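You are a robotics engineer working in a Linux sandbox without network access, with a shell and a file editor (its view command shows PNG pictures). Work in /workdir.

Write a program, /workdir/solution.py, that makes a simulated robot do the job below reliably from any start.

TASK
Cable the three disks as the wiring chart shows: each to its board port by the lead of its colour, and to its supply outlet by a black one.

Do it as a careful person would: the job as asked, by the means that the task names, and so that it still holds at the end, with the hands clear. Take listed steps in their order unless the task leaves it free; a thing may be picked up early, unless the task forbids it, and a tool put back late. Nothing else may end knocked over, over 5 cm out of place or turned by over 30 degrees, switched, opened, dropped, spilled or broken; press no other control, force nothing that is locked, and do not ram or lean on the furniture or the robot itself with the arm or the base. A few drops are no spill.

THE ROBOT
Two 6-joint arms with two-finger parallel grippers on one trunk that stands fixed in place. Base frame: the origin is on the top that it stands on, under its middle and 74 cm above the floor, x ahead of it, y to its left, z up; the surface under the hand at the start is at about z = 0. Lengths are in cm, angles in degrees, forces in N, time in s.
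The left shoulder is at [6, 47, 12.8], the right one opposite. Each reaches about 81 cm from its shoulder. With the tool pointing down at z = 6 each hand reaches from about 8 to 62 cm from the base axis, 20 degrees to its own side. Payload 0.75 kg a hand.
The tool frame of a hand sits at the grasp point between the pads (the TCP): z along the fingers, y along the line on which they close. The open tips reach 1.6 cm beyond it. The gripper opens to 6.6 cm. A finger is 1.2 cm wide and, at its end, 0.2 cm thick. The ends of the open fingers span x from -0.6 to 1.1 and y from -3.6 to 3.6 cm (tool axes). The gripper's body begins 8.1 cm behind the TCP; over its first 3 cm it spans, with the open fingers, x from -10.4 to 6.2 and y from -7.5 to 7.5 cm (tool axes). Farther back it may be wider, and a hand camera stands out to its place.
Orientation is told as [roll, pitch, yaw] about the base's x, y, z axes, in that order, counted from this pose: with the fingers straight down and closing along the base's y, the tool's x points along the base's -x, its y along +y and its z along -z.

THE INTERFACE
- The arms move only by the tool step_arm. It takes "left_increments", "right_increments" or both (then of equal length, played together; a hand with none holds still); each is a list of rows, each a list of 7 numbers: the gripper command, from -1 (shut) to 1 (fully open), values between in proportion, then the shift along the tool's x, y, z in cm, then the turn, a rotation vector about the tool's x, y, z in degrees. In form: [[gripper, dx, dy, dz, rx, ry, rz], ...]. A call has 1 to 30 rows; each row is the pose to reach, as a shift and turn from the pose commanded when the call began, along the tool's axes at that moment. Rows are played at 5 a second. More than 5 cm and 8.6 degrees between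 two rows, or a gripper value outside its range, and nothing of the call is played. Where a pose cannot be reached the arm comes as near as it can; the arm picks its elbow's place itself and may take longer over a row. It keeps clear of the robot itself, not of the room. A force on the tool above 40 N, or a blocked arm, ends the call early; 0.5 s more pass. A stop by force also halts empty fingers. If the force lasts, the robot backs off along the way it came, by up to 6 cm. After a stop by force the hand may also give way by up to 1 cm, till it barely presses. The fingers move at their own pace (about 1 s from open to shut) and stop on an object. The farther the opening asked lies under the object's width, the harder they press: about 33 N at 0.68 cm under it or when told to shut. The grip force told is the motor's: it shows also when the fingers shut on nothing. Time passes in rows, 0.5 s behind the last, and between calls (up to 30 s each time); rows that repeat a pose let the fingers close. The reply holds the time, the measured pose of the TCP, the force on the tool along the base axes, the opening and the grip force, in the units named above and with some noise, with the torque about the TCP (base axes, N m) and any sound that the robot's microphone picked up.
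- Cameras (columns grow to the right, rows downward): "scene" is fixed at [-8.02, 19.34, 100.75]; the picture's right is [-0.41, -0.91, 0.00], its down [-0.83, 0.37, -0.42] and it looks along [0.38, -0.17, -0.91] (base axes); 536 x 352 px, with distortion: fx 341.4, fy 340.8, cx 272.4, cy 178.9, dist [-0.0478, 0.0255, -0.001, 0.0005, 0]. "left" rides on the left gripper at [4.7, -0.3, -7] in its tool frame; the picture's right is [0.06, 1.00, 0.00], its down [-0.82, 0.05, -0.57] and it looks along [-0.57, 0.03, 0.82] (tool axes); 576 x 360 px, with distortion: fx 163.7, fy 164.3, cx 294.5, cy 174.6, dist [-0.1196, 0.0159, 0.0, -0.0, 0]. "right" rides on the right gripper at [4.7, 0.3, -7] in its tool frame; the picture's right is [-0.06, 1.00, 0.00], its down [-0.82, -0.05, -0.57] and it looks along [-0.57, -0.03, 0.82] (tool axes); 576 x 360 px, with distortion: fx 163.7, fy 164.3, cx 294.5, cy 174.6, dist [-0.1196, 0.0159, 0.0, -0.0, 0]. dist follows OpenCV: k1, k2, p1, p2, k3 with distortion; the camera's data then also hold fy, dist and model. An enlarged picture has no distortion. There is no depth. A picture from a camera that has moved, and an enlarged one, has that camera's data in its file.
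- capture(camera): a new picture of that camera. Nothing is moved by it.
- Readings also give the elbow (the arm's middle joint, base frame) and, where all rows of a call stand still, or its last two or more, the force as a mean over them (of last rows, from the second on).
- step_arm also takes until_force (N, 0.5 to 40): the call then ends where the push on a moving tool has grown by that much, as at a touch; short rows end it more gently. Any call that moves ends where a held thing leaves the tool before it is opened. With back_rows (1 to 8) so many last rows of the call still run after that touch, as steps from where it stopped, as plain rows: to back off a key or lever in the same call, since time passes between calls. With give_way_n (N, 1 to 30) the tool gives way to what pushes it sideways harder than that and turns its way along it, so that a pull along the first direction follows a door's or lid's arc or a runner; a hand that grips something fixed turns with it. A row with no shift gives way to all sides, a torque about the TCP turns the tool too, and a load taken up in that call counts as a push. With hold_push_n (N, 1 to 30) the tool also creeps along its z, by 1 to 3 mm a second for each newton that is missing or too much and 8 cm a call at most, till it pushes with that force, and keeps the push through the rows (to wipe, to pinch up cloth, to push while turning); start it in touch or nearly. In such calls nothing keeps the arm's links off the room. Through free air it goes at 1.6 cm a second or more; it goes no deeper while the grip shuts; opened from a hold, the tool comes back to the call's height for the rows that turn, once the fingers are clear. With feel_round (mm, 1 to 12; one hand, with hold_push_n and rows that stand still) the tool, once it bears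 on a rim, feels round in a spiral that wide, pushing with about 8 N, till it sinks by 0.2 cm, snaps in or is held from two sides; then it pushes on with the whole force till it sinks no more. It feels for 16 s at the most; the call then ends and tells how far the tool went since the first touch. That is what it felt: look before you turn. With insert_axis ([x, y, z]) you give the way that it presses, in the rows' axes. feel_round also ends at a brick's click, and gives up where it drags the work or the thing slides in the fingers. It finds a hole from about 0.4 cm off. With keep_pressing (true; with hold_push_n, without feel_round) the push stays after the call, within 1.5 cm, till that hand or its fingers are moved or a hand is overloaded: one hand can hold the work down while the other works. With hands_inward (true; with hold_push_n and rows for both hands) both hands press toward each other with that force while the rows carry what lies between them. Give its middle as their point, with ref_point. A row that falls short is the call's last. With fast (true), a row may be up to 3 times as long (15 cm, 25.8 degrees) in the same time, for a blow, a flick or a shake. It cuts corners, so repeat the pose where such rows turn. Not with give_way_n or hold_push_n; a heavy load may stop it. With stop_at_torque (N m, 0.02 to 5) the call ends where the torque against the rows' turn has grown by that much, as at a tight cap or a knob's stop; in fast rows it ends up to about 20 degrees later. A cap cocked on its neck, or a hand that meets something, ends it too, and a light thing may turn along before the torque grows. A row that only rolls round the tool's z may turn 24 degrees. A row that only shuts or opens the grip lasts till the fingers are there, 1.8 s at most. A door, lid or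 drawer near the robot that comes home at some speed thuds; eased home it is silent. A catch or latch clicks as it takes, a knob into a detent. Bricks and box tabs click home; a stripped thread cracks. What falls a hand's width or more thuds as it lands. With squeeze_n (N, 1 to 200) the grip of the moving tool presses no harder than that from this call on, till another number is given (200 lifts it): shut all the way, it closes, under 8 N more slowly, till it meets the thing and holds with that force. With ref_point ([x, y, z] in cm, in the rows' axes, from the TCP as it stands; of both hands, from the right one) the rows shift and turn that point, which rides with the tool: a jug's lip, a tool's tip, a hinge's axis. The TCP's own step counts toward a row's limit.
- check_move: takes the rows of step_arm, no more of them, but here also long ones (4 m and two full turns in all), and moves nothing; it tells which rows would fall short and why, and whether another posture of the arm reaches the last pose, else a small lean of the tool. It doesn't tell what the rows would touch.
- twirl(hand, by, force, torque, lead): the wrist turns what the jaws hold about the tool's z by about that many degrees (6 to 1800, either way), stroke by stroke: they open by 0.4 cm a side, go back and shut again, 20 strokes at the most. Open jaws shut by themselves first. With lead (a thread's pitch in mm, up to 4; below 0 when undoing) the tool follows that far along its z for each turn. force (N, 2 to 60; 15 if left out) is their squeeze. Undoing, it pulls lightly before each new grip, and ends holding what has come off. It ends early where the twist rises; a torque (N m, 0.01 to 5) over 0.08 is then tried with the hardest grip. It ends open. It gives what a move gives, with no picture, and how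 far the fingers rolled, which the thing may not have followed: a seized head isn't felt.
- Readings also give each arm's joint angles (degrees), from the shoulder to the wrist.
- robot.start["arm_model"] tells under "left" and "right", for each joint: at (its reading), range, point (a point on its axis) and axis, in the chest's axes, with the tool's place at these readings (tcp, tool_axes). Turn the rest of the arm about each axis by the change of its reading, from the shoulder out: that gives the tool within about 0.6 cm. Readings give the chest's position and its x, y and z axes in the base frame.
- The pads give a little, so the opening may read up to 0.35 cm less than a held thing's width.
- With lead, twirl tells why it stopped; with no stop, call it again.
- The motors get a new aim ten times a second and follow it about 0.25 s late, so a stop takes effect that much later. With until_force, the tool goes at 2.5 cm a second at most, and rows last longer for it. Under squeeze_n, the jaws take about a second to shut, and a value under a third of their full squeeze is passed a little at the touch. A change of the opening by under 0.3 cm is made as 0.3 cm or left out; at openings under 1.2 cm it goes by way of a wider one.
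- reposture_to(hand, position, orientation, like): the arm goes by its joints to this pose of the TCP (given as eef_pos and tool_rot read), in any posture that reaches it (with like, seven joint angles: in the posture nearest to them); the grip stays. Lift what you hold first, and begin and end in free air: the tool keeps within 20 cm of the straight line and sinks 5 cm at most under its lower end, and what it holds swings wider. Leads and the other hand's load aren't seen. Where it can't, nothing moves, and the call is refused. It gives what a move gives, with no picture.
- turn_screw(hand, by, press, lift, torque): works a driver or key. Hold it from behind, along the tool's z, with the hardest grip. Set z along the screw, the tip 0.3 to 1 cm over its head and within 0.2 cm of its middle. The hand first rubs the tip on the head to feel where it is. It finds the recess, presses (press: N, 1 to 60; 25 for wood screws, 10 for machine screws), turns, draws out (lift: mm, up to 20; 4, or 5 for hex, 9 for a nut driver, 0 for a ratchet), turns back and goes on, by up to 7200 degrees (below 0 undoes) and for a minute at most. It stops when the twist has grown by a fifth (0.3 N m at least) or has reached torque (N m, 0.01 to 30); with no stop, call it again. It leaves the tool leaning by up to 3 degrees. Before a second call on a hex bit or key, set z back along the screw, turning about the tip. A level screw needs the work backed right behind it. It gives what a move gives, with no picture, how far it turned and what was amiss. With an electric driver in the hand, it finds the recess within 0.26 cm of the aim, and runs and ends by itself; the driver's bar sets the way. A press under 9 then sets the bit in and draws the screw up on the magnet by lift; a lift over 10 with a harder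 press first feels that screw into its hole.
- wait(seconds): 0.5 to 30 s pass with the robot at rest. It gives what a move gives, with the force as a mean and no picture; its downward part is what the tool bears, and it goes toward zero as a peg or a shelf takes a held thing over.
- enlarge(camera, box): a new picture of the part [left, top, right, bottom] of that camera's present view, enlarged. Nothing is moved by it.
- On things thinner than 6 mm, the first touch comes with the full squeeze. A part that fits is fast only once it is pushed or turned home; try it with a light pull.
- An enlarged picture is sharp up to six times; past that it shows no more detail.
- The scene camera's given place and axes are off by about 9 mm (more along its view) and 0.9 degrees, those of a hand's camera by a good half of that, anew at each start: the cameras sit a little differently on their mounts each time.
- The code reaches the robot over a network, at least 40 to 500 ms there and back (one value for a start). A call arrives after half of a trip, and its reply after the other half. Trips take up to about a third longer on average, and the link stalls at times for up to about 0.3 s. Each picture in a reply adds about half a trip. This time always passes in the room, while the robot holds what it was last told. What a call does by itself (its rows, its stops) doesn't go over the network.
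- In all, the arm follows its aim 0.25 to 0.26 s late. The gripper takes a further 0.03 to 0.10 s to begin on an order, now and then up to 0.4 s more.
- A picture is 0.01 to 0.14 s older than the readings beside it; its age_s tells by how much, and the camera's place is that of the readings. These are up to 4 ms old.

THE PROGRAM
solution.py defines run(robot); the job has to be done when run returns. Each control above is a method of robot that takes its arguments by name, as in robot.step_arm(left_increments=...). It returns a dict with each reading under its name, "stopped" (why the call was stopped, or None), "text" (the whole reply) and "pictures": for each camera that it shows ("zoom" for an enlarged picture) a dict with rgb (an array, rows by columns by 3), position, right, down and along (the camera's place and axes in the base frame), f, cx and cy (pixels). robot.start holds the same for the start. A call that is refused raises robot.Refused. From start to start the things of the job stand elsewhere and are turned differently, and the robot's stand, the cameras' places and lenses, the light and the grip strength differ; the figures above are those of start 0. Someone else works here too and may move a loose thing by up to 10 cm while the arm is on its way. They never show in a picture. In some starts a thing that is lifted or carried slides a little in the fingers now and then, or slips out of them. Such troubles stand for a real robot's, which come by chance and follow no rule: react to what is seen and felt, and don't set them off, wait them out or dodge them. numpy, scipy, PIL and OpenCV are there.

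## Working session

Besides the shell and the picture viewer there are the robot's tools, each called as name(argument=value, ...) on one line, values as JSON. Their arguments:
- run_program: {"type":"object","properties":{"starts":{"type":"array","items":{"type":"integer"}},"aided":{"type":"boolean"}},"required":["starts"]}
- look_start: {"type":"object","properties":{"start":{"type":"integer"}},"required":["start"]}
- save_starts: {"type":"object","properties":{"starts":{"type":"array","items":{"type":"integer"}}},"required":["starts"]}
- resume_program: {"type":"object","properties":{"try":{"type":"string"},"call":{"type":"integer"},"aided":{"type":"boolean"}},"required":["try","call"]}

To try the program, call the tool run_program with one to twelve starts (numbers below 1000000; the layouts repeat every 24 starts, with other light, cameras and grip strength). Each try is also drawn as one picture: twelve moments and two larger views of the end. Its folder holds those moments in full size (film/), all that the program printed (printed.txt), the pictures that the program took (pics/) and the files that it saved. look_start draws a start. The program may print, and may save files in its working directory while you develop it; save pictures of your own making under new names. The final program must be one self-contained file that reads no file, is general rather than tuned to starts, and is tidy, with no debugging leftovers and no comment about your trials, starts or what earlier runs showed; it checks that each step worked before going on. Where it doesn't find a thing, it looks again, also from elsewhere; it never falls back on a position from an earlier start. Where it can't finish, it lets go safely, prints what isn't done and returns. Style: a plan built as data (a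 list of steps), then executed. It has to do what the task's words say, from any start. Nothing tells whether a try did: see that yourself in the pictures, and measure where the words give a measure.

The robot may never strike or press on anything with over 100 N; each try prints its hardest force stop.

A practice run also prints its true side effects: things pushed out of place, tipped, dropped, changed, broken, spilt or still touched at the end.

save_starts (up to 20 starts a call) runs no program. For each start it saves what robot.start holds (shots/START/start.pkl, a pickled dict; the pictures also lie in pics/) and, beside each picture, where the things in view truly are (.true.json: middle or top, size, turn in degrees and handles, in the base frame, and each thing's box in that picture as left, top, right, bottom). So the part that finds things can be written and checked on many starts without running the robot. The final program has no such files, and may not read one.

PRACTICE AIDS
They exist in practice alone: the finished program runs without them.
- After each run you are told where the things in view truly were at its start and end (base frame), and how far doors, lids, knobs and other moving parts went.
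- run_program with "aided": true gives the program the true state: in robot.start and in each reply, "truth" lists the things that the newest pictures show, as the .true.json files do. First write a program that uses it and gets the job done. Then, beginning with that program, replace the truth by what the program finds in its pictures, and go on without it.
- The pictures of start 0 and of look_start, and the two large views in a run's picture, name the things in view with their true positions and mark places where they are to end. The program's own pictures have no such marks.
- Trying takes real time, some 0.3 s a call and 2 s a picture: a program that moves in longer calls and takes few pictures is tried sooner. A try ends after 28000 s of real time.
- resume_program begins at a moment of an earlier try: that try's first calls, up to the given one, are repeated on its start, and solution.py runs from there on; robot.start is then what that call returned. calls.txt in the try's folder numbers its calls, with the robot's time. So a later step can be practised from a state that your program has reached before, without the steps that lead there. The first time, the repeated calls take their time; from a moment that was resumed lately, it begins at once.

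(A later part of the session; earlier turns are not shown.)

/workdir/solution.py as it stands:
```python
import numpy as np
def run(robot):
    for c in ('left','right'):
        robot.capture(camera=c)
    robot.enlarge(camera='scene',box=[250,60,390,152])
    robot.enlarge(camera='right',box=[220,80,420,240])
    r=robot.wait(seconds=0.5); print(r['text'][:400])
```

```bash
cd /workdir && ls && wc -l src/*.py && cat build.sh && cat x9.py && cat xlib.py
```

```text
__pycache__
armfit.py
ba0.py
ba1.pkl
ba1.py
ba2.pkl
ba2.py
build.sh
cal_all.pkl
dev.py
e1.py
e2.py
e3.py
e4.py
e5.py
e6.py
ed.py
ff.py
geo.py
held.pkl
l4.sh
layouts.pkl
lg.sh
lib0.py
mont.py
pics
runs
shots
sim.py
solution.py
src
src_024
src_025
start0
t1.py
t10.py
t11.py
t12.py
t13.py
t14.py
t15.py
t16.py
t17.py
t18.py
t19.py
t2.py
t20.py
t21.py
t22.py
t23.py
t24.py
t25.py
t26.py
t27.py
t3.py
t4.py
t5.py
t6.py
t7.py
t8.py
t9.py
traym.py
v
vw.py
x1.py
x2.py
x3.py
x4.py
x5.py
x6.py
x7.py
x8.py
x9.py
xc.py
xlib.py
   171 src/10_geometry.py
   188 src/20_picture.py
    90 src/30_tray.py
   192 src/40_plug.py
    64 src/45_chart.py
   188 src/50_arm.py
   138 src/55_room.py
   160 src/60_body.py
   120 src/65_survey.py
   113 src/70_lead.py
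   336 src/75_taking.py
   178 src/80_plugging.py
    69 src/90_plan.py
   108 src/95_job.py
  2115 total
#!/bin/sh
# build.sh [experiment.py]: concatenates the sources (and an experiment that overrides run) to solution.py
cd /workdir; cat src/[0-9][0-9]_*.py "$@" > solution.py; python3 -m py_compile solution.py
def truth(body,tag):
    r=body.robot.capture(camera='scene'); 
    print('TRUTH',tag,round(NOW[0]),[(t['name'][:3],np.round(t['middle'],0).tolist()) for t in r['truth'] if 'data lead' in t['name']])
def lift(body,end):
    arm,plug=end.arm,end.arm.hand_at(end.arm.aim)@end.place; tray=body.room.tray
    def at(h,dx=0,dy=0,tilt=50): return pose(plug[:3,3]+tray[:3,:3]@(dx,dy,h),plug[:3,:3]@rot_y(tilt*DEG))@inverse(end.place)
    for tilt in (50,35,20,0):
        try:
            h=26 if VAR==1 else 33
            if VAR==0: hands=[at(h,dx,0,tilt) for dx in (12,-12,12,-12,0)]
            if VAR==1: hands=[at(h,11*math.cos(a),11*math.sin(a),tilt) for a in np.arange(13)*45*DEG]+[at(h,0,0,tilt)]
            if VAR==2: hands=[at(h+3*(k%2),dx,0,tilt) for k,dx in enumerate([*range(0,10,2),*range(10,-10,-2),*range(-10,1,2)])]
            if arm.track([at(4,0,0,0),at(h,0,0,tilt)]+hands+[at(42,0,0,tilt)],slack=0.3) is not None: break
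        except Trouble: pass
    print('VAR',VAR,'tilt',tilt,'plug',middle_of(plug))
    body.glide(arm,at(4,0,0,0),at(h,0,0,tilt),speed=2.0); truth(body,'up')
    if VAR==2: body.play({arm:[reach(arm,H) if 0 else arm.postures(H,None,0.3)[0] for H in hands]},hold=1)
    else: body.glide(arm,*hands,speed=2.5)
    truth(body,'swept')
    body.glide(arm,at(42,0,0,tilt),speed=2.0); body.wait(1); truth(body,'high')
    body.robot.enlarge(camera='scene',box=[130,110,330,241])
def run(robot):
    global VAR
    body=Body(robot); survey(body); truth(body,'start')
    key=np.round(robot.start['right_eef_pos']+robot.start['left_eef_pos'],2); print('KEY',key.tolist())
    VAR=VARS(robot)
    lead=body.room.lead=body.leads[2,'data']; step=plan_lead(body,lead)[0]
    step.action(body,lead,step.end,step.arm,*step.details)


import pickle,time,os
np.set_printoptions(precision=2,suppress=True,linewidth=200)
LOG=[]; TAG=['']; NOW=[0.0]; BODY=[None]; T0=time.time()
U6=np.array([1,1,1,DEG,DEG,DEG])
def clock(): return f't={NOW[0]:.0f} real={time.time()-T0:.0f} cpu={time.process_time():.0f}'
_call=Body.call
def call(self,control,**a):
    BODY[0]=self; r=_call(self,control,**a); NOW[0]=r.get('t',NOW[0]); self.last=r
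    if 'heard' in r['text'] or 'thud' in r['text']: print('   SOUND',[l for l in r['text'].split('\n') if 'heard' in l or 'thud' in l or 'sound' in l],NOW[0])
    return r
Body.call=call
_look=Body.look
def look(self,arm,*a,**k):
    p=_look(self,arm,*a,**k)
    LOG.append(dict(side=arm.side,reading=arm.reading,joints=arm.joints,width=arm.width,camera=p.camera,hand=arm.hand,t=NOW[0],
        data=dict(png=cv2.imencode('.png',np.asarray(p.rgb,np.uint8))[1],f=p.f,cx=p.centre[0],cy=p.centre[1]),covered=np.packbits(p.covered),tag=TAG[0],truth=self.last.get('truth')))
    p.e=LOG[-1]; return p
Body.look=look
LAY=[None]
def dump(body,name='log.pkl'):
    pickle.dump(dict(log=LOG,tray=body.room.tray,chart=body.room.chart,layout=LAY[0],arms={a.side:dict(offsets=a.offsets,bend=a.bend,mount=a.mount,given=a.given_mount) for a in body.arms}),open(name,'wb'))
def note(*a): print('  ',*[round(float(x),2) if isinstance(x,(float,np.floating)) else x for x in a])
_refit=refit_plug
def refit_plug(picture,colour,kind,guess,spread,error):
    r=_refit(picture,colour,kind,guess,spread,error); picture.e.update(kind=kind.name,sunk=len(kind.outlines)==1,guess=guess,place=r[0],share=r[1],colour=colour); return r
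_scan=scan_table
def scan_table(body,*a):
    TAG[0]='scan'; _scan(body,*a)
    note('SCAN',clock(),[(p.colour[:3]+p.kind.name[0],round(p.score,2),*middle_of(p.place)[:2].round().tolist()) for p in body.plugs])
    if LAY[0] is None:
        LAY[0]=(body.room.tray,body.room.chart,[(p.score,p.colour,p.kind.name,p.place) for p in body.plugs]); note('TRAY',body.room.tray[:3,3],yaw_of(body.room.tray)/DEG)
_run=run
def run(robot):
    try: _run(robot)
    finally: print('END',clock()); dump(BODY[0])
```

```bash
cd /workdir && cat src/10_geometry.py src/20_picture.py src/30_tray.py
```

```text
"""Cable three disks to their board ports and supply outlets, as the wiring chart shows.

Lengths are in cm, angles in radians unless a name or a comment says otherwise.
Poses are 4 x 4 matrices.
"""
import collections
import copy
import itertools
import math
import re

import cv2
import numpy as np
from scipy import ndimage
from scipy.optimize import least_squares
from scipy.spatial.transform import Rotation

DEG = math.pi / 180
UP = np.array([0.0, 0.0, 1.0])


class Trouble(Exception):
    """A step did not work."""


def attempt(action, *arguments):
    """Tells whether an action went through without trouble."""
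    try:
        action(*arguments)
    except Trouble as trouble:
        print(f"{action.__name__}: {trouble}")
        return False
    return True


# ---------------------------------------------------------------- geometry

def unit(v):
    v = np.asarray(v, float)
    return v / np.linalg.norm(v)


def pose(position=(0, 0, 0), rotation=None):
    T = np.eye(4)
    T[:3, 3] = position
    if rotation is not None:
        T[:3, :3] = rotation
    return T


def inverse(T):
    return pose(-T[:3, :3].T @ T[:3, 3], T[:3, :3].T)


def apply(T, points):
    return np.asarray(points, float) @ T[:3, :3].T + T[:3, 3]


def shifted(T, shift):
    return pose(T[:3, 3] + shift, T[:3, :3])


def rot_in_plane(a, i, j):
    R = np.zeros(np.shape(a) + (3, 3))
    R[..., i, i] = R[..., j, j] = np.cos(a)
    R[..., j, i], R[..., i, j], R[..., 3 - i - j, 3 - i - j] = np.sin(a), -np.sin(a), 1.0
    return R


def rot_y(a):
    return rot_in_plane(a, 2, 0)


def rot_z(a):
    return rot_in_plane(a, 0, 1)


def pointing(azimuth, pitch):
    """Axes whose z points down, swung up by pitch toward the azimuth, with y level."""
    return rot_z(azimuth) @ rot_y(math.pi - pitch)


def rot(vector):
    return cv2.Rodrigues(np.asarray(vector, float))[0]


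def rotvec(R):
    return Rotation.from_matrix(R).as_rotvec()


def axes(z, y):
    """The rotation with this z axis whose y axis is nearest to y."""
    z = unit(z)
    y = unit(np.asarray(y, float) - z * np.dot(y, z))
    return np.column_stack([np.cross(y, z), y, z])


def heading(a):
    return np.array([math.cos(a), math.sin(a), 0.0])


def yaw_of(T):
    return math.atan2(T[1, 0], T[0, 0])


def wrap(a, period=2 * math.pi):
    return (a + period / 2) % period - period / 2


def difference(A, B):
    """Shift and turn from A to B, along A's axes."""
    D = inverse(A) @ B
    return np.r_[D[:3, 3], rotvec(D[:3, :3])]


def motion(d):
    return pose(d[:3], rot(d[3:]))


def between(A, B, t):
    return A @ motion(difference(A, B) * t)


def gap(A, B):
    """Distance and angle between two poses."""
    d = difference(A, B)
    return np.linalg.norm(d[:3]), np.linalg.norm(d[3:])


# ---------------------------------------------------------------- kinematics

UPPER_ARM, FOREARM, HAND, CRANK = math.hypot(30, 6), 30.0, 20.0, math.atan2(6, 30)
JOINT_LOW = np.array([-175, -104, 2, -175, -105, -175]) * DEG
JOINT_HIGH = np.array([175, 70, 178, 175, 126, 175]) * DEG


class Chain:
    """The six joints of one arm. sign is 1 for the right arm and -1 for its mirror image."""

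    def __init__(self, shoulder, sign):
        self.shoulder, self.sign = np.asarray(shoulder, float), sign

    def links(self, q):
        """Elbow, wrist, TCP and tool axes for one set of joint angles or for rows of them."""
        q = np.transpose(q)
        swing = rot_z(self.sign * q[0])
        elbow = self.shoulder + (swing @ rot_y(q[1] + CRANK))[..., 2] * UPPER_ARM
        forearm = swing @ rot_y(q[1] + q[2])
        wrist = elbow + forearm[..., 2] * FOREARM
        R = forearm @ rot_z(self.sign * q[3]) @ rot_y(q[4]) @ rot_z(self.sign * q[5])
        return elbow, wrist, wrist + R[..., 2] * HAND, R

    def tool(self, q):
        return pose(*self.links(q)[2:])

    def solve(self, T):
        """The two sets of joint angles that give the tool this pose, or none."""
        d = T[:3, 3] - T[:3, 2] * HAND - self.shoulder
        c = (d @ d - UPPER_ARM ** 2 - FOREARM ** 2) / (2 * UPPER_ARM * FOREARM)
        if abs(c) > 1:
            return []
        bend, swing = math.acos(c), math.atan2(d[1], d[0])
        lean = math.atan2(math.hypot(d[0], d[1]), d[2]) - math.atan2(
            FOREARM * math.sin(bend), UPPER_ARM + FOREARM * c)
        M = (rot_z(swing) @ rot_y(lean + bend)).T @ T[:3, :3]
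        return [np.array([self.sign * swing, lean - CRANK, bend + CRANK,
                          self.sign * math.atan2(k * M[1, 2], k * M[0, 2]),
                          k * math.acos(min(1.0, max(-1.0, M[2, 2]))),
                          self.sign * math.atan2(k * M[2, 1], -k * M[2, 0])]) for k in (1, -1)]


# ---------------------------------------------------------------- pictures and edge models

class Picture:
    """An undistorted picture. camera is the pose of the axes right, down and along."""

    def __init__(self, data, camera):
        self.rgb, self.camera = data["rgb"], camera
        self.f, self.centre = data["f"], np.array([data["cx"], data["cy"]])
        self.size = np.array(self.rgb.shape[1::-1])
        self.root = np.sqrt(self.rgb.astype(np.float32))
        self.soft = cv2.GaussianBlur(self.root, (0, 0), 0.8)
        self.covered = np.zeros(self.rgb.shape[:2], np.uint8)

    def pixels(self, local):
        """Where points given in the camera's axes show."""
        return local[..., :2] / np.maximum(local[..., 2:], 1e-3) * self.f + self.centre

    def project(self, points):
        return self.pixels(apply(inverse(self.camera), points))

    def rays(self, pixels):
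        xy = (np.asarray(pixels, float) - self.centre) / self.f
        return np.concatenate([xy, np.ones_like(xy[..., :1])], -1) @ self.camera[:3, :3].T

    def on_level(self, pixels, z):
        rays, eye = self.rays(pixels), self.camera[:3, 3]
        return eye + rays * (z - eye[2]) / np.minimum(rays[..., 2:], -1e-6)

    def shows(self, pixels, border=3):
        inside = ((pixels > border) & (pixels < self.size - 1 - border)).all(-1)
        u, v = np.moveaxis(np.clip(pixels, 0, self.size - 1).astype(int), -1, 0)
        return inside & (self.covered[v, u] == 0)

    def cover(self, points):
        """Mark what lies within the outline of these points as hidden."""
        cv2.fillConvexPoly(self.covered, cv2.convexHull(self.project(points).round().astype(np.int32)), 1)

    def flat(self, image, plane, size, step):
        """The image as it lies on the xy plane of a pose, with that pose's origin in the middle."""
        x, y = ((np.arange(n) - (n - 1) / 2) * step for n in size)
        grid = np.stack(np.broadcast_arrays(x[None], y[:, None], 0.0), -1)
        pixels = self.project(apply(plane, grid))
        return sample(image, pixels), self.shows(pixels, 0)


def sample(image, pixels):
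    u = np.clip(pixels, -1, 2000).astype(np.float32)
    return cv2.remap(image, u[..., 0], u[..., 1], cv2.INTER_LINEAR,
                     borderMode=cv2.BORDER_REPLICATE)


def box_edges(box):
    x, y, z = box[:2], box[2:4], box[4:]
    return ([((x[0], b, c), (x[1], b, c)) for b in y for c in z]
            + [((a, y[0], c), (a, y[1], c)) for a in x for c in z]
            + [((a, b, z[0]), (a, b, z[1])) for a in x for b in y])


def outline(corners):
    return list(zip(corners, corners[1:] + corners[:1]))


def hidden_by(boxes, eye, points, shrink=0.035):
    """Which points lie behind one of the boxes (x0, x1, y0, y1, z0, z1), seen from eye."""
    boxes = np.asarray(boxes, float).reshape(-1, 6)
    d = (points - eye)[:, None]
    d = np.where(np.abs(d) < 1e-9, 1e-9, d)
    t0, t1 = (boxes[:, 0::2] + shrink - eye) / d, (boxes[:, 1::2] - shrink - eye) / d
    enter, leave = np.minimum(t0, t1).max(2), np.maximum(t0, t1).min(2)
    return ((enter < leave) & (enter < 1) & (leave > 0)).any(1)


class Shape:
    """Straight edges and the boxes that hide them. An edge may name a point on its brighter side."""

    def __init__(self):
        self.edges, self.bright, self.boxes = [], [], []

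    def add(self, edges, bright=None):
        self.edges += edges
        self.bright += [(math.nan,) * 3 if bright is None else bright] * len(edges)

    def add_label(self, corners):
        self.add(outline(corners), tuple(np.mean(corners, 0)))

    def add_box(self, box):
        self.boxes.append(box)
        self.add(box_edges(box))

    def marks(self, picture, place, spacing=7):
        """Points along the edges that show with the shape at place (camera's axes): each one's
        position in the shape, pixel, normal, whether that points to the brighter side, and edge."""
        edges = np.array(self.edges, float)
        ends = apply(place, edges)
        lengths = np.linalg.norm(ends[:, 1] - ends[:, 0], axis=1)
        depth = np.maximum(ends[..., 2].mean(1), 3.0)
        counts = np.clip(lengths * picture.f / depth / spacing, 2, 40).astype(int)
        index = np.repeat(np.arange(len(edges)), counts)
        t = np.concatenate([(np.arange(n) + 1) / (n + 1) for n in counts])[:, None]
        along = (edges[:, 1] - edges[:, 0])[index]
        points = edges[index, 0] + t * along
        local = apply(place, points)
        pixels = picture.pixels(local)
        tangent = picture.pixels(apply(place, points + 0.001 * along)) - pixels
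        stretch = np.linalg.norm(tangent, axis=1) + 1e-12
        normals = tangent[:, ::-1] * (-1, 1) / stretch[:, None]
        keep = (local[:, 2] > 1.5) & picture.shows(pixels) & (stretch * 1000 > counts[index])
        keep[keep] = ~hidden_by(self.boxes, inverse(place)[:3, 3], points[keep])
        bright = np.array(self.bright, float)[index]
        known = ~np.isnan(bright[:, 0])
        inward = picture.pixels(apply(place, points + 0.01 * np.nan_to_num(bright - points))) - pixels
        normals[(inward * normals).sum(1) < 0] *= -1
        return points[keep], pixels[keep], normals[keep], known[keep], index[keep]


def steps_across(picture, pixels, normals, known, reach):
    """The strength of the picture's step at offsets along each normal."""
    offsets = np.arange(-reach - 1, reach + 1.01, 0.5)
    line = pixels[:, None] + offsets[:, None] * normals[:, None]
    along = (normals[:, ::-1] * (-1, 1))[:, None]
    profile = sum(sample(picture.soft, line + k * along) for k in (-2, 0, 2)) / 3
    slope = profile[:, 2:] - profile[:, :-2]
    strength = np.where(known[:, None], slope.sum(2) / 1.73, np.linalg.norm(slope, axis=2))
    return offsets[1:-1], strength


def nearest_steps(offsets, strength, reach):
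    """Offset and strength of the best step in each row, preferring near ones."""
    inner = strength[:, 1:-1]
    peaks = np.where((inner >= strength[:, 2:]) & (inner > strength[:, :-2]), inner, 0)
    best = (peaks * np.exp(-0.85 * (offsets[1:-1] / reach) ** 2)).argmax(1)
    rows = np.arange(len(best))
    a, b, c = (strength[rows, best + k] for k in range(3))
    fine = np.clip(0.25 * (a - c) / np.minimum(a - 2 * b + c, -1e-6), -0.5, 0.5)
    return offsets[best + 1] + fine, peaks[rows, best]


def fit_shape(shape, views, guess, spread, reaches, weak=0.3):
    """Fit a shape's pose to its edges in views, a list of (picture, pose of its camera).

    spread holds the expected errors of the guess along and about the shape's axes. Returns the
    pose and the share of edge points that lie on a step."""
    T, share = guess, 0.0
    stiffness = np.diag(1 / np.square(spread))
    for reach in reaches:
        found = []
        for picture, camera in views:
            points, pixels, normals, known, _ = shape.marks(picture, inverse(camera) @ T)
            if len(points):
                offset, strength = nearest_steps(*steps_across(picture, pixels, normals, known, reach), reach)
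                weight = np.clip(strength - weak, 0, 1) * np.where(known, 1.0, 0.5)
                found.append((picture, inverse(camera), points, pixels + offset[:, None] * normals, normals, weight))
        if not found:
            return guess, 0.0
        scale = max(0.3 * reach, 0.7)
        for _ in range(4):
            H, g, hits = stiffness.copy(), stiffness @ difference(T, guess), []
            for picture, view, points, seen, normals, weight in found:
                place = view @ T
                local = apply(place, points)
                error = ((seen - picture.pixels(local)) * normals).sum(1)
                slope = np.c_[normals, -(normals * local[:, :2]).sum(1) / local[:, 2]]
                slope = slope * (picture.f / local[:, 2:]) @ place[:3, :3]
                J = np.c_[slope, np.cross(points, slope)]
                w = weight / (1 + (error / scale) ** 2) / (2.5 * scale) ** 2
                H += J.T @ (J * w[:, None])
                g += J.T @ (w * error)
                hits.append((np.abs(error) < 1.0) & (weight > 0))
            T = T @ motion(np.linalg.solve(H, g))
        share = float(np.concatenate(hits).mean())
    return T, share


def best_slide(shape, picture, place, reach):
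    """The slide of the shape's image, in pixels, that lays its edges best on the picture's."""
    _, pixels, normals, known, _ = shape.marks(picture, place, 10)
    if not len(pixels):
        return np.zeros(2), 0.0
    step = max(1, round(reach / 16))
    grey = cv2.GaussianBlur(picture.root.mean(2), (0, 0), 0.5 + 0.6 * step)
    slopes = np.dstack([cv2.Sobel(grey, cv2.CV_32F, *order) for order in ((1, 0), (0, 1))]) * step / 4
    k = np.arange(-reach, reach + 1, step, dtype=float)
    slides = np.stack(np.meshgrid(k, k), -1).reshape(-1, 2)
    across = np.einsum("psk,pk->ps", sample(slopes, pixels[:, None] + slides), normals)
    score = np.where(known[:, None], np.clip(across, -2, 2), np.minimum(np.abs(across), 1)).mean(0)
    return slides[score.argmax()], float(score.max())


# ---------------------------------------------------------------- the tray

# Tray frame: origin on the table under the row of board ports, x toward the disks, y to the left.
PLATE = (-11.06, 11.83, -16.47, 16.47, 0.0, 0.86)
BOARD = (-10.38, 3.58, 0.72, 15.70, 1.63, 1.79)
SUPPLY = (-10.35, -0.44, -15.67, -2.23, 0.86, 7.10)
HEAT_SINK = (-9.39, -5.8, 9.07, 13.0, 1.79, 3.24)
PORT_Y = (12.7, 8.2, 3.7)
OUTLET_Y = (-4.51, -9.01, -13.51)
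DISK_Y = (10.5, 0.0, -10.5)
DISK_X, DISK_TOP = 8.89, 11.15


def level_rectangle(x0, x1, y0, y1, z):
    return [(x0, y0, z), (x0, y1, z), (x1, y1, z), (x1, y0, z)]


def tray_shape():
    shape = Shape()
    for box in (PLATE, BOARD, SUPPLY):
        shape.add_box(box)
    shape.boxes.append(HEAT_SINK)
    for y in PORT_Y:
        shape.add_label(level_rectangle(-3.51, -1.27, y - 1.12, y + 1.12, BOARD[5]))
        shape.add_box((-0.43, 0.43, y - 0.9, y + 0.9, BOARD[5], 2.65))
    for y in OUTLET_Y:
        shape.add_label(level_rectangle(-5.41, -3.37, y - 1.01, y + 1.01, SUPPLY[5]))
        shape.boxes.append((-2.63, -1.47, y - 0.9, y + 0.9, SUPPLY[5], 7.96))
    for y in DISK_Y:
        shape.add_label([(8.41, y + side * 3.02, z) for side, z in ((-1, 3.14), (1, 3.14), (1, 10.71), (-1, 10.71))])
        shape.add_box((8.42, 9.36, y - 3.5, y + 3.5, 2.72, DISK_TOP))
        shape.add_box((8.13, 9.65, y - 3.8, y + 3.8, PLATE[5], 2.72))
        shape.add_box((8.46, 9.32, y + 0.9, y + 2.7, DISK_TOP, 11.99))
        shape.boxes.append((8.46, 9.32, y - 2.75, y - 0.05, DISK_TOP, 11.99))
    return shape


TRAY = tray_shape()


def tray_features(picture):
    """Brightness and greenness, each of about unit contrast."""
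    red, green, blue = np.moveaxis(picture.soft, 2, 0)
    return np.dstack([picture.soft.mean(2) / 6, (green - np.maximum(red, blue * 0.95)) / 2.0])


def top_template(box, labels, green, step):
    """How the top of the board or the supply looks from above, and the labels' places in it."""
    middle = np.array([box[0] + box[1], box[2] + box[3]]) / 2
    x, y = (middle[k] + np.arange(-n, n + 1) * step for k, n in enumerate(
        (round((box[1] - box[0] + 1.6) / 2 / step), round((box[3] - box[2] + 1.6) / 2 / step))))
    x, y = np.meshgrid(x, y)
    inside = (x > box[0]) & (x < box[1]) & (y > box[2]) & (y < box[3])
    template = np.dstack([np.where(inside, 0.0, 0.5), np.where(inside, green, 0.0)])
    for lx, ly in labels:
        template[(np.abs(x - lx) < 1.05) & (np.abs(y - ly) < 1.05)] = (1.2, 0.0)
    return template.astype(np.float32), middle


def find_tray(picture, middle):
    """The tray's pose from a picture that shows the board and the supply, and the fit's share."""
    step, size = 0.33, (130, 200)
    parts = [(BOARD, [(-2.4, y) for y in PORT_Y], 1.0), (SUPPLY, [(-4.4, y) for y in OUTLET_Y], 0.0)]
    templates = [top_template(*part, step) for part in parts]
    features, best = tray_features(picture), (-1.0,)
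    for yaw in np.arange(-36, 37, 4) * DEG:
        maps = []
        for (box, _, _), (template, offset) in zip(parts, templates):
            plane = pose((*middle, box[5]), rot_z(yaw)) @ pose((*offset, 0))
            flat, _ = picture.flat(features, plane, np.add(size, template.shape[1::-1]) - 1, step)
            flat += np.random.default_rng(0).normal(0, 0.03, flat.shape).astype(np.float32)
            maps.append(cv2.matchTemplate(flat, template, cv2.TM_CCOEFF_NORMED))
        total = maps[0] + cv2.dilate(maps[1], np.ones((11, 11), np.uint8))
        row, column = np.unravel_index(total.argmax(), total.shape)
        if total[row, column] > best[0]:
            near = np.full_like(total, -1)
            window = np.s_[max(row - 5, 0):row + 6, max(column - 5, 0):column + 6]
            near[window] = maps[1][window]
            cells = [(column, row), np.unravel_index(near.argmax(), near.shape)[::-1]]
            best = (total[row, column], [pose((*middle, 0), rot_z(yaw)) @ pose(
                (*((np.array(cell) - (np.array(size) - 1) / 2) * step), 0)) for cell in cells])
    points = [[(*label, box[5]) for label in labels] for box, labels, _ in parts]
    seen = picture.project(np.concatenate([apply(T, p) for T, p in zip(best[1], points)]))
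    points, guess = np.concatenate(points), best[1][0]
    spread = np.array([2, 2, 1.5, 3 * DEG, 3 * DEG, 4 * DEG])
    d = least_squares(lambda d: np.r_[(picture.project(apply(guess @ motion(d), points)) - seen).ravel() / 2,
                                      d / spread], np.zeros(6)).x
    return fit_shape(TRAY, [(picture, picture.camera)], guess @ motion(d), spread, (7, 6, 5, 4, 3, 2, 2))
```

```bash
cd /workdir && cat src/40_plug.py src/45_chart.py src/50_arm.py
```

```text
# ---------------------------------------------------------------- plugs

NOSE, LENGTH, ROUND, BEVEL = 0.745, 3.0, 0.08, 0.075
# Colours as the logarithms of red over green and of green over blue.
HUES = {"table": (0.23, 0.40), "black": (0.02, 0.05), "red": (0.85, 0.17),
        "yellow": (0.19, 1.05), "blue": (-0.55, -0.44), "green": (-0.4, 0.34)}


def corners_of(box):
    return np.array(list(itertools.product(box[:2], box[2:4], box[4:])), float)


class Plug:
    """A kind of plug. Its frame lies at the tip of the nose, z pointing on, y along the width."""

    def __init__(self, name, thickness, width, nose_thickness, nose_width, nose=NOSE):
        self.name, self.thickness, self.width, self.nose_width = name, thickness, width, nose_width
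        x, y, nx, ny = thickness / 2, width / 2, nose_thickness / 2, nose_width / 2
        self.body = corners_of((ROUND - x, x - ROUND, ROUND - y, y - ROUND, ROUND - LENGTH, -nose - ROUND))
        self.nose = np.vstack([corners_of((-nx, nx, -ny, ny, -nose, -BEVEL)),
                               corners_of((BEVEL - nx, nx - BEVEL, BEVEL - ny, ny - BEVEL, -BEVEL, 0))])
        self.tail = corners_of((-0.25, 0.25, -0.25, 0.25, -LENGTH - 1, -LENGTH))
        self.boxes = [(-x, x, -y, y, -LENGTH, -nose), (BEVEL - nx, nx - BEVEL, BEVEL - ny, ny - BEVEL, -nose - 0.1, 0),
                      (-0.35, 0.35, -0.4, 0.4, -LENGTH - 1.5, 0.1 - LENGTH)]
        self.outlines = [(self.body, ROUND), (self.nose, 0.0)]

    def sunk(self):
        """This kind with its nose out of sight in a socket."""
        kind = copy.copy(self)
        kind.outlines, kind.boxes = self.outlines[:1], self.boxes[::2]
        return kind

    def marks(self, picture, place, spacing=5):
        """As Shape.marks, for the outlines of the body and the nose."""
        shape, eye = Shape(), inverse(place)[:3, 3]
        shape.boxes = self.boxes
        for corners, radius in self.outlines:
            hull = cv2.convexHull(picture.pixels(apply(place, corners)).astype(np.float32), returnPoints=False)
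            for a, b in outline(list(corners[hull[:, 0]])):
                normal = unit(np.cross(a - eye, b - eye))
                normal *= radius * np.sign(normal @ (a - corners.mean(0)))
                if radius or max(a[2], b[2]) > -0.1:
                    shape.add([(a + normal, b + normal)])
        return shape.marks(picture, place, spacing)

    def drawn(self, R, step, half):
        """Body with tail, nose, and a ring round both, seen along z with the plug turned by R."""
        layers = []
        for parts in ((self.body + np.sign(self.body - self.body.mean(0)) * ROUND * 0.7, self.tail), (self.nose,)):
            layer = np.zeros((2 * half + 1,) * 2, np.uint8)
            for corners in parts:
                pixels = ((corners + (0, 0, LENGTH / 2)) @ R.T)[:, :2] / step + half
                cv2.fillConvexPoly(layer, cv2.convexHull((pixels * 16).round().astype(np.int32)), 1, shift=4)
            layers.append(layer)
        both = layers[0] | layers[1]
        ring = cv2.dilate(both, disc(0.5 / step)) - cv2.dilate(both, disc(0.1 / step))
        return [np.float32(layer / max(layer.sum(), 1)) for layer in (layers[0], both - layers[0], ring)]


DATA = Plug("data", 0.8, 1.6, 0.53, 1.4)
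WIDE = Plug("wide", 0.8, 2.5, 0.53, 2.3)
THICK = Plug("thick", 1.08, 1.6, 0.81, 1.3, 0.785)
MIDDLE = pose((0, 0, -LENGTH / 2))


def disc(radius):
    return cv2.getStructuringElement(cv2.MORPH_ELLIPSE, (2 * round(radius) + 1,) * 2)


def kinds_of(colour):
    return (WIDE, THICK) if colour == "black" else (DATA,)


def colour_masks(picture):
    """For each colour of a lead, and for the table, which pixels have it."""
    light = np.log(picture.soft ** 2 + 4)
    hue = light[..., :2] - light[..., 1:]
    wood = np.linalg.norm(hue - HUES["table"], axis=2) < 0.16
    level = 110.0
    if wood.mean() > 0.05:
        hue -= np.clip(np.median(hue[wood], axis=0) - HUES["table"], -0.1, 0.1)
        level = np.median(picture.rgb[wood])
    label = np.argmin([np.linalg.norm(hue - value, axis=2) for value in HUES.values()], axis=0)
    masks = {name: label == k for k, name in enumerate(HUES)}
    dark = picture.rgb.max(2) < 0.4 * level
    masks["black"] = (masks["black"] & (picture.rgb.min(2) < 1.15 * level)) | (masks["table"] & dark)
    return {name: mask.astype(np.float32) for name, mask in masks.items()}


def match_plug(views, colour, points, choices):
    """The best of choices, pairs of a kind and a rotation, for a plug with its middle at one of points.

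    views are pairs of a picture and its masks. Returns a score of up to 1, the kind and the pose."""
    step, half, centre = 0.08, 36, points.mean(0)
    scores = np.zeros((len(choices), len(points)), np.float32)
    for picture, masks in views:
        eye = picture.camera[:3, 3]
        plane = pose(centre, axes(centre - eye, picture.camera[:3, 1]))
        local = (points - eye) @ plane[:3, :3]
        cells = (local[:, :2] / local[:, 2:] * np.linalg.norm(centre - eye) / step).round().astype(int)
        reach = np.abs(cells).max()
        (own, shown), (dark, _) = (picture.flat(masks[name], plane, (2 * (half + reach) + 1,) * 2, step)
                                   for name in (colour, "black"))
        own, dark = (np.where(shown, layer, 0.3).astype(np.float32) for layer in (own, dark))
        for row, (kind, R) in zip(scores, choices):
            body, nose, ring = kind.drawn(plane[:3, :3].T @ R, step, half)
            score = (cv2.matchTemplate(own, 0.7 * body - ring, cv2.TM_CCORR)
                     + cv2.matchTemplate(dark, 0.3 * nose, cv2.TM_CCORR))
            row += score[cells[:, 1] + reach, cells[:, 0] + reach] / len(views)
    choice, point = np.unravel_index(scores.argmax(), scores.shape)
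    kind, R = choices[choice]
    return float(scores.max()), kind, pose(points[point], R) @ inverse(MIDDLE)


def grid(centre, reaches, step):
    return np.stack(np.meshgrid(*(np.arange(-reach, reach + 1e-6, step) for reach in reaches)), -1).reshape(-1, 3) + centre


def middle_of(place):
    return apply(place, MIDDLE[:3, 3])


def fit_plug(kind, pictures, guess, spread, error=0.25):
    """Fit a plug that is within about error of guess to its outline in pictures."""
    last = pictures[-1]
    reach = np.clip(error * last.f / np.linalg.norm(guess[:3, 3] - last.camera[:3, 3]), 3, 24)
    reaches = np.geomspace(reach, max(2.0, reach / 6), 6).round().astype(int)
    return fit_shape(kind, [(picture, picture.camera) for picture in pictures], guess, np.array(spread), reaches)


def refit_plug(picture, colour, kind, guess, spread, error):
    """Fit a plug that may have shifted by error, seeking it by its colour and by its outline."""
    points = apply(guess, grid(MIDDLE[:3, 3], (0, error, error), 0.1))
    starts = [guess, match_plug([(picture, colour_masks(picture))], colour, points, [(kind, guess[:3, :3])])[2]]
    starts += [guess @ MIDDLE @ pose(rotation=rot_y(k * spread[4])) @ inverse(MIDDLE) for k in (-3, 3)]
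    local = inverse(picture.camera) @ guess
    for depth in np.array([-1.5, 0, 1.5]) * spread[0]:
        place = shifted(local, unit(middle_of(local)) * depth)
        scale = middle_of(place)[2] / picture.f
        slide, _ = best_slide(kind, picture, place, round(error / scale))
        starts.append(picture.camera @ shifted(place, (*(slide * scale), 0)))
    fits = [fit_plug(kind, [picture], start, spread) for start in starts]
    best = max(fits, key=lambda fit: fit[1] - 0.04 * abs(difference(guess, fit[0])[4]) / max(spread[4], 3 * DEG))
    return fit_plug(kind, [picture], best[0], spread, 0.12)


def lying(azimuth):
    """The axes of a plug that lies flat with its nose toward azimuth."""
    return pointing(azimuth + math.pi, -90 * DEG)


Sighting = collections.namedtuple("Sighting", "score colour kind place")
LYING_SPREAD = (0.15, 0.5, 0.5, 10 * DEG, 2 * DEG, 2 * DEG)


def plugs_on_table(picture, colours, centre, size, free):
    """Sightings of plugs in a window on the table. free tells which points may hold one."""
    step, masks, eye = 0.1, colour_masks(picture), picture.camera[:3, 3]
    plane, cells, found = pose((*centre[:2], 0.5)), (np.array(size) / step).astype(int), []
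    for colour in colours:
        flat, shown = picture.flat(masks[colour], plane, cells, step)
        depth = ndimage.distance_transform_edt(cv2.morphologyEx(
            ((flat > 0.5) & shown).astype(np.uint8), cv2.MORPH_CLOSE, disc(1))) * step
        depth = cv2.GaussianBlur(depth, (0, 0), 2.0)
        peaks = (depth > 0.4) & (depth < 1.6) & (depth >= cv2.dilate(depth, disc(14)))
        for row, column in np.argwhere(peaks):
            point = apply(plane, (*((column, row) - (cells - 1) / 2) * step, 0))
            if not free(point):
                continue
            choices = [(kind, lying(azimuth * DEG)) for kind in kinds_of(colour) for azimuth in range(0, 360, 10)]
            score, kind, place = match_plug([(picture, masks)], colour, grid(point, (0.9, 0.9, 0), 0.1), choices)
            if score > 0.5:
                ray = middle_of(place) - eye
                place = shifted(place, ray * ((kind.thickness / 2 - eye[2]) / ray[2] - 1))
                place, share = fit_plug(kind, [picture], place, LYING_SPREAD)
                found.append(Sighting(score * share, colour, kind, place))
    return found


HANGING_SPREAD = (0.5, 0.5, 0.5, 8 * DEG, 8 * DEG, 12 * DEG)


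def hanging_plug(pictures, colour, kind, guess, reach):
    """The score and the pose of a plug that hangs within reach of guess, from pictures from unlike sides."""
    views, place = [(picture, colour_masks(picture)) for picture in pictures], guess
    for points, tilt in ((grid(0, (reach, reach, 0.8 * reach), reach / 20), 18), (grid(0, (0.8, 0.8, 0.8), 0.16), 10)):
        choices = [(kind, place[:3, :3] @ rot(np.array([a, b, 0.0]) * tilt * DEG)) for a in (-1, 0, 1) for b in (-1, 0, 1)]
        score, _, place = match_plug(views, colour, points + middle_of(place), choices)
    fits = [fit_plug(kind, pictures, place @ MIDDLE @ motion(np.array([0, 0, 0, *turn]) * DEG) @ inverse(MIDDLE), HANGING_SPREAD, 0.3)
            for turn in itertools.product((-7, 7), (-7, 7), (-22, 0, 22))]
    place, share = fit_plug(kind, pictures, max(fits, key=lambda fit: fit[1])[0], HANGING_SPREAD, 0.15)
    return score * share, place
# ---------------------------------------------------------------- the wiring chart

# The chart's frame lies on the table under the middle of the card's lower edge, with x to the back.
# On the card, x runs to the right from there and y downward.
CARD = pose((0, 0, 6.95), pointing(0, 60 * DEG) @ rot_z(-90 * DEG))
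STAND = (0, 17, -21.3, 21.3, 0, 7)
SHEET = (-21.2, 21.2, -30.4, 0, 0, 3)
GREEN_FIELD = (-20.0, -1.3, -9.2, -1.25)
FIELDS = [GREEN_FIELD, (1.3, 20.0, -9.2, -1.25)] + [(x - 4.65, x + 4.65, -25.9, -20.2) for x in (-12.7, 0, 12.7)]
DATA_LINES, POWER_LINES = (-14.85, -2.15, 10.55), (-10.6, 2.1, 14.8)
PORT_LINES, OUTLET_LINES = (-17.45, -12.8, -8.1), (5.5, 11.5, 17.5)
LINES_FROM, LINES_TO = -19.3, -9.5
INKS = {"paper": (1, 1, 1), "black": (0.25, 0.25, 0.25), "red": (0.9, 0.35, 0.3),
        "yellow": (1, 0.88, 0.35), "blue": (0.35, 0.55, 0.9)}


def chart_shape():
    shape = Shape()
    for field in FIELDS:
        corners = apply(CARD, level_rectangle(*field, 0))
        for a, b in outline(list(corners)):
            shape.add([(a, b)], tuple(a + b - corners.mean(0)))
    return shape


CHART = chart_shape()


def find_chart(picture, yaw):
    """The chart's pose, or None. It is sought round each patch of the green of its board field."""
    _, _, stats, centres = cv2.connectedComponentsWithStats(colour_masks(picture)["green"].astype(np.uint8))
    field = apply(CARD, np.mean(level_rectangle(*GREEN_FIELD, 0), 0))
    spread, fits = np.array([1.5, 1.5, 0.3, 0.5 * DEG, 1 * DEG, 5 * DEG]), [(None, 0.55)]
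    for centre in centres[1:][stats[1:, cv2.CC_STAT_AREA] > 600]:
        for turn in range(-30, 31, 5):
            guess = pose(picture.on_level(centre, field[2]), rot_z(yaw + turn * DEG)) @ pose(-field)
            fits.append(fit_shape(CHART, [(picture, picture.camera)], guess, spread, (16, 12, 8, 5, 3, 2, 2)))
    return max(fits, key=lambda fit: fit[1])[0]


def read_chart(picture, chart):
    """For each disk its lead's colour, its board port and its supply outlet; None if that isn't clear."""
    step, size = 0.1, (400, round((LINES_TO - LINES_FROM) / 0.1))
    flat, _ = picture.flat(picture.rgb, chart @ CARD @ pose((0, (LINES_FROM + LINES_TO) / 2, 0)), size, step)
    tint = flat / np.maximum(cv2.morphologyEx(cv2.blur(flat, (3, 3)), cv2.MORPH_CLOSE, disc(9)), 1.0)
    label = np.argmin([np.linalg.norm(tint - value, axis=2) for value in INKS.values()], axis=0)
    inks = {name: cv2.dilate(np.uint8(label == k), disc(3)) for k, name in enumerate(INKS)}

    def joined(colour, start, end):
        """How completely a line runs down from start, across, and down again to end."""
        a, b = (round(x / step + size[0] / 2) for x in (start, end))
        ink = inks[colour]
        return max(min(ink[:row, a].mean(), ink[row, min(a, b):max(a, b) + 1].mean(), ink[row:, b].mean())
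                   for row in range(4, size[1] - 4, 2))

    orders = list(itertools.permutations(range(3)))
    data = max((min(map(joined, colours, DATA_LINES, np.take(PORT_LINES, order))), colours, order)
               for colours in itertools.permutations(("red", "yellow", "blue")) for order in orders)
    power = max((min(map(joined, ["black"] * 3, POWER_LINES, np.take(OUTLET_LINES, order))), order) for order in orders)
    if min(data[0], power[0]) < 0.8:
        return None
    return {disk + 1: (data[1][disk], data[2][disk] + 1, power[1][disk] + 1) for disk in range(3)}


# ---------------------------------------------------------------- the arms

OPEN, TIP = 6.6, 1.6
FINGERS = pose((0.3, 0, 0.1))  # the hand's frame, on the fingers' middle line, in the tool frame
SIGHT = rot_y(-8 * DEG)[:, 2]  # the camera's line of sight past the fingers, in the tool's axes
# By how much the command must lead a joint that falls or rises, for friction and weight.
LEAD_FALLING = np.array([-0.12, -1.5, -0.6, -0.4, -0.35, -0.1]) * DEG
LEAD_RISING = np.array([0.12, -0.2, -0.2, 0.1, 0.3, 0.1]) * DEG
STIFFNESS = np.array([150, 250, 350, 70, 100, 20]) * 100  # of the joints, in N cm per radian
JOINT_MARGIN = np.array([4, 4, 22, 4, 4, 4]) * DEG
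STRAIGHT_WRIST = 10 * DEG  # with the wrist bent less than this, the tool's pose doesn't fix the joints


def camera_pose(data):
    return pose(data["position"], Rotation.from_matrix(
        np.column_stack([data["right"], data["down"], data["along"]])).as_matrix())


def finger_corners(opening, side):
    """The corners of a fingertip's outline as its camera sees it, from outside to inside."""
    y = opening / 2
    return [(1.02, side * (y + 1.57), TIP - 3), (0.52, side * y, TIP),
            (-0.52, side * y, TIP), (-2.0, side * (y + 0.41), TIP - 4)]


def finger_shape(opening):
    shape = Shape()
    for side in (1, -1):
        corners = finger_corners(opening, side)
        for edge, outside in zip(outline(corners), ((3, 0, 5), (0, 0, 5), (-2, 0, 0))):
            shape.add([edge], outside)
    return shape


class Arm:
    """One arm: what it was told, what it reads, and where its fingers and its camera truly are.

    The true joint angles are the readings plus offsets; bend leads from the tool frame that they
    give to the hand's frame at the fingers; mount is the camera's pose in the hand's frame."""

    def __init__(self, side, start):
        self.side, self.lens = side, start["pictures"][side]
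        shoulder = np.add(start["chest position"], start["arm_model"][side]["point"][1])
        self.chain = Chain(shoulder, 1 if side == "right" else -1)
        self.offsets, self.bend = np.zeros(6), FINGERS
        self.read(start)
        self.given_mount = inverse(self.reading) @ camera_pose(self.lens)
        self.mount = inverse(FINGERS) @ self.given_mount
        self.opening, self.load, self.miss = OPEN, np.zeros(3), np.eye(4)
        self.take_command(self.reading, self.joints)

    def read(self, reply):
        def value(name):
            return np.array(reply[f"{self.side}_{name}"], float)

        turn = Rotation.from_euler("xyz", value("tool_rot"), degrees=True).as_matrix()
        self.reading = pose(value("eef_pos"), turn @ pointing(0, 0))
        self.joints = np.delete(value("joint angles"), 2) * DEG
        self.width, self.force = float(value("gripper_width")), value("contact_force")

    def take_command(self, tool, near):
        """Note that the arm is told to be at this pose of the tool, with its joints near these."""
        self.command, self.lead, self.strain = tool, np.zeros(6), np.zeros(6)
        self.told = next((q for q in self.chain.solve(tool) if np.abs(q - near).max() < 5 * DEG), near)

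    def truly(self, reading, joints):
        """The hand's pose for a reading of the tool's pose and of the joints."""
        return reading @ inverse(self.chain.tool(joints)) @ self.hand_at(joints + self.offsets)

    def hand_at(self, angles):
        return self.chain.tool(angles) @ self.bend

    @property
    def hand(self):
        return self.truly(self.reading, self.joints)

    @property
    def aim(self):
        """The true joint angles that the present command stands for."""
        return self.told + self.offsets

    def postures(self, hand, near=None, slack=1.0):
        """The joint angles within range that put the hand at this pose, nearest first."""
        near = self.aim if near is None else near
        low, high = JOINT_LOW + JOINT_MARGIN * slack, JOINT_HIGH - 4 * DEG * slack
        found = [q for q in self.chain.solve(hand @ inverse(self.bend))
                 if (q - self.offsets > low).all() and (q - self.offsets < high).all()
                 and abs(q[4] - self.offsets[4]) > STRAIGHT_WRIST + 5 * DEG * slack]
        return sorted(found, key=lambda q: np.abs(q - near).sum())

    def track(self, hands, start=None, slack=1.0):
        """Joint angles along straight lines through these poses, or None if the arm can't follow."""
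        path = [self.aim if start is None else start]
        for goal in hands:
            origin = self.hand_at(path[-1])
            distance, angle = gap(origin, goal)
            count = math.ceil(max(distance / 1.5, angle / (5 * DEG), 1))
            for k in range(1, count + 1):
                found = self.postures(between(origin, goal, k / count), path[-1], slack)
                if not found or np.abs(found[0] - path[-1]).max() > 35 * DEG:
                    return None
                path.append(found[0])

    def strain_for(self, point, force):
        """By how much the joints' commands must lead them for the hand to press at a point of its frame."""
        moves = [apply(self.hand_at(self.aim + step), point) - apply(self.hand_at(self.aim), point) for step in 1e-4 * np.eye(6)]
        return np.array(moves) @ force / 1e-4 / STIFFNESS

    def rows(self, path, strains):
        """Rows of step_arm for a path of true joint angles, and the state after the last of them."""
        told, lead, rows = self.told, self.lead, []
        for angles, strain in zip(path, strains):
            lead = np.clip(lead + 3 * (angles - self.offsets - told), LEAD_FALLING, LEAD_RISING)
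            told = angles - self.offsets
            command = self.chain.tool(told + lead + strain)
            step = difference(self.command, command)
            rows.append([self.opening / OPEN * 2 - 1, *step[:3].tolist(), *(step[3:] / DEG).tolist()])
        return rows, (told, lead, strain, command)

    def watching(self, target, azimuth, pitch, distance):
        """The hand's pose in which its camera looks past the fingers at a target."""
        R = pointing(azimuth, pitch)
        return pose(target - R @ (self.mount[:3, 3] + distance * SIGHT), R)

    def frame(self, points):
        """The box round these points in the camera's own picture."""
        lens = self.lens
        local = apply(inverse(self.hand @ self.mount), points)
        xy = local[:, :2] / np.maximum(local[:, 2:], 1.0)
        r2 = np.minimum((xy ** 2).sum(1, keepdims=True), 6)
        pixels = xy * (1 + lens["dist"][0] * r2 + lens["dist"][1] * r2 ** 2) * lens["f"] + (lens["cx"], lens["cy"])
        size = np.array(lens["rgb"].shape[1::-1], float)
        low, high = np.clip(pixels.min(0), 0, size), np.clip(pixels.max(0), 0, size)
        half = size * max(((high - low) / size).max(), 1 / 6) / 2
        middle = np.clip((low + high) / 2, half, size - half)
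        return np.r_[middle - half, middle + half].tolist()

    def cover_fingers(self, picture):
        for side in (1, -1):
            corners = picture.pixels(apply(inverse(self.mount), finger_corners(self.width, side)))
            inner = corners[3] + unit(corners[3] - corners[2]) * 1500
            polygon = np.vstack([corners[0] + (side * 1500, 0), corners, inner, inner + (side * 1500, 0)])
            polygon = polygon.round().astype(np.int32)
            cv2.fillPoly(picture.covered, [polygon], 1)
            cv2.polylines(picture.covered, [polygon], True, 1, 5)

    def find_mount(self, pictures):
        """Tie the camera to the open fingers, from like pictures of them against unlike grounds."""
        first = pictures[0]
        rgb = np.max([picture.rgb for picture in pictures], axis=0)
        picture = Picture({"rgb": rgb, "f": first.f, "cx": first.centre[0], "cy": first.centre[1]}, self.given_mount)
        shape, best = finger_shape(self.width), (-1.0, None)
        for depth in np.arange(-2.0, 2.01, 0.2):
            place = pose((0, 0, depth)) @ inverse(self.given_mount) @ FINGERS
            slide, score = best_slide(shape, picture, place, 96)
            if score > best[0]:
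                best = (score, shifted(place, (*(slide * apply(place, (0, 0, TIP))[2] / picture.f), 0)))
        spread = np.array([1, 1, 1, 0.02 * DEG, 0.02 * DEG, 0.02 * DEG])
        place, _ = fit_shape(shape, [(picture, np.eye(4))], best[1], spread, (12, 8, 6))
        spread[3:] = 0.4 * DEG
        place, share = fit_shape(shape, [(picture, np.eye(4))], place, spread, (4, 3, 2))
        if share < 0.6:
            raise Trouble(f"the {self.side} camera doesn't show its fingers clearly")
        self.mount = inverse(place)


def calibrate(arms, sightings, tray):
    """Fit the arms' offsets and the tray's pose to sightings of the tray; returns that pose.

    A sighting holds the arm, its reading, its joint readings and the tray's pose in its camera."""
    spread = np.r_[[0.6, 0.3, 0.5, 1, 1, 1], [0.15] * 3, [0.3] * 3] * np.r_[[2 * DEG] * 6, [1] * 3, [DEG] * 3]
    middle = pose((0, 0, 4))

    def adopt(x):
        for arm, part in zip(arms, x[4:].reshape(2, 12) * spread):
            arm.offsets, arm.bend = part[:6], FINGERS @ motion(part[6:])
        return pose((tray[0, 3] + x[0], tray[1, 3] + x[1], x[2]), rot_z(x[3] * DEG + yaw_of(tray)))

    def residuals(x):
        place = adopt(x) @ middle
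        errors = np.array([difference(place, arm.truly(reading, joints) @ arm.mount @ seen @ middle)
                           for arm, reading, joints, seen in sightings]) / np.r_[[0.15] * 3, [0.35 * DEG] * 3]
        return np.r_[(errors / (1 + errors ** 2 / 9) ** 0.25).ravel(), x[2] / 0.2, x[4:]]

    return adopt(least_squares(residuals, np.zeros(28), max_nfev=8).x)
```

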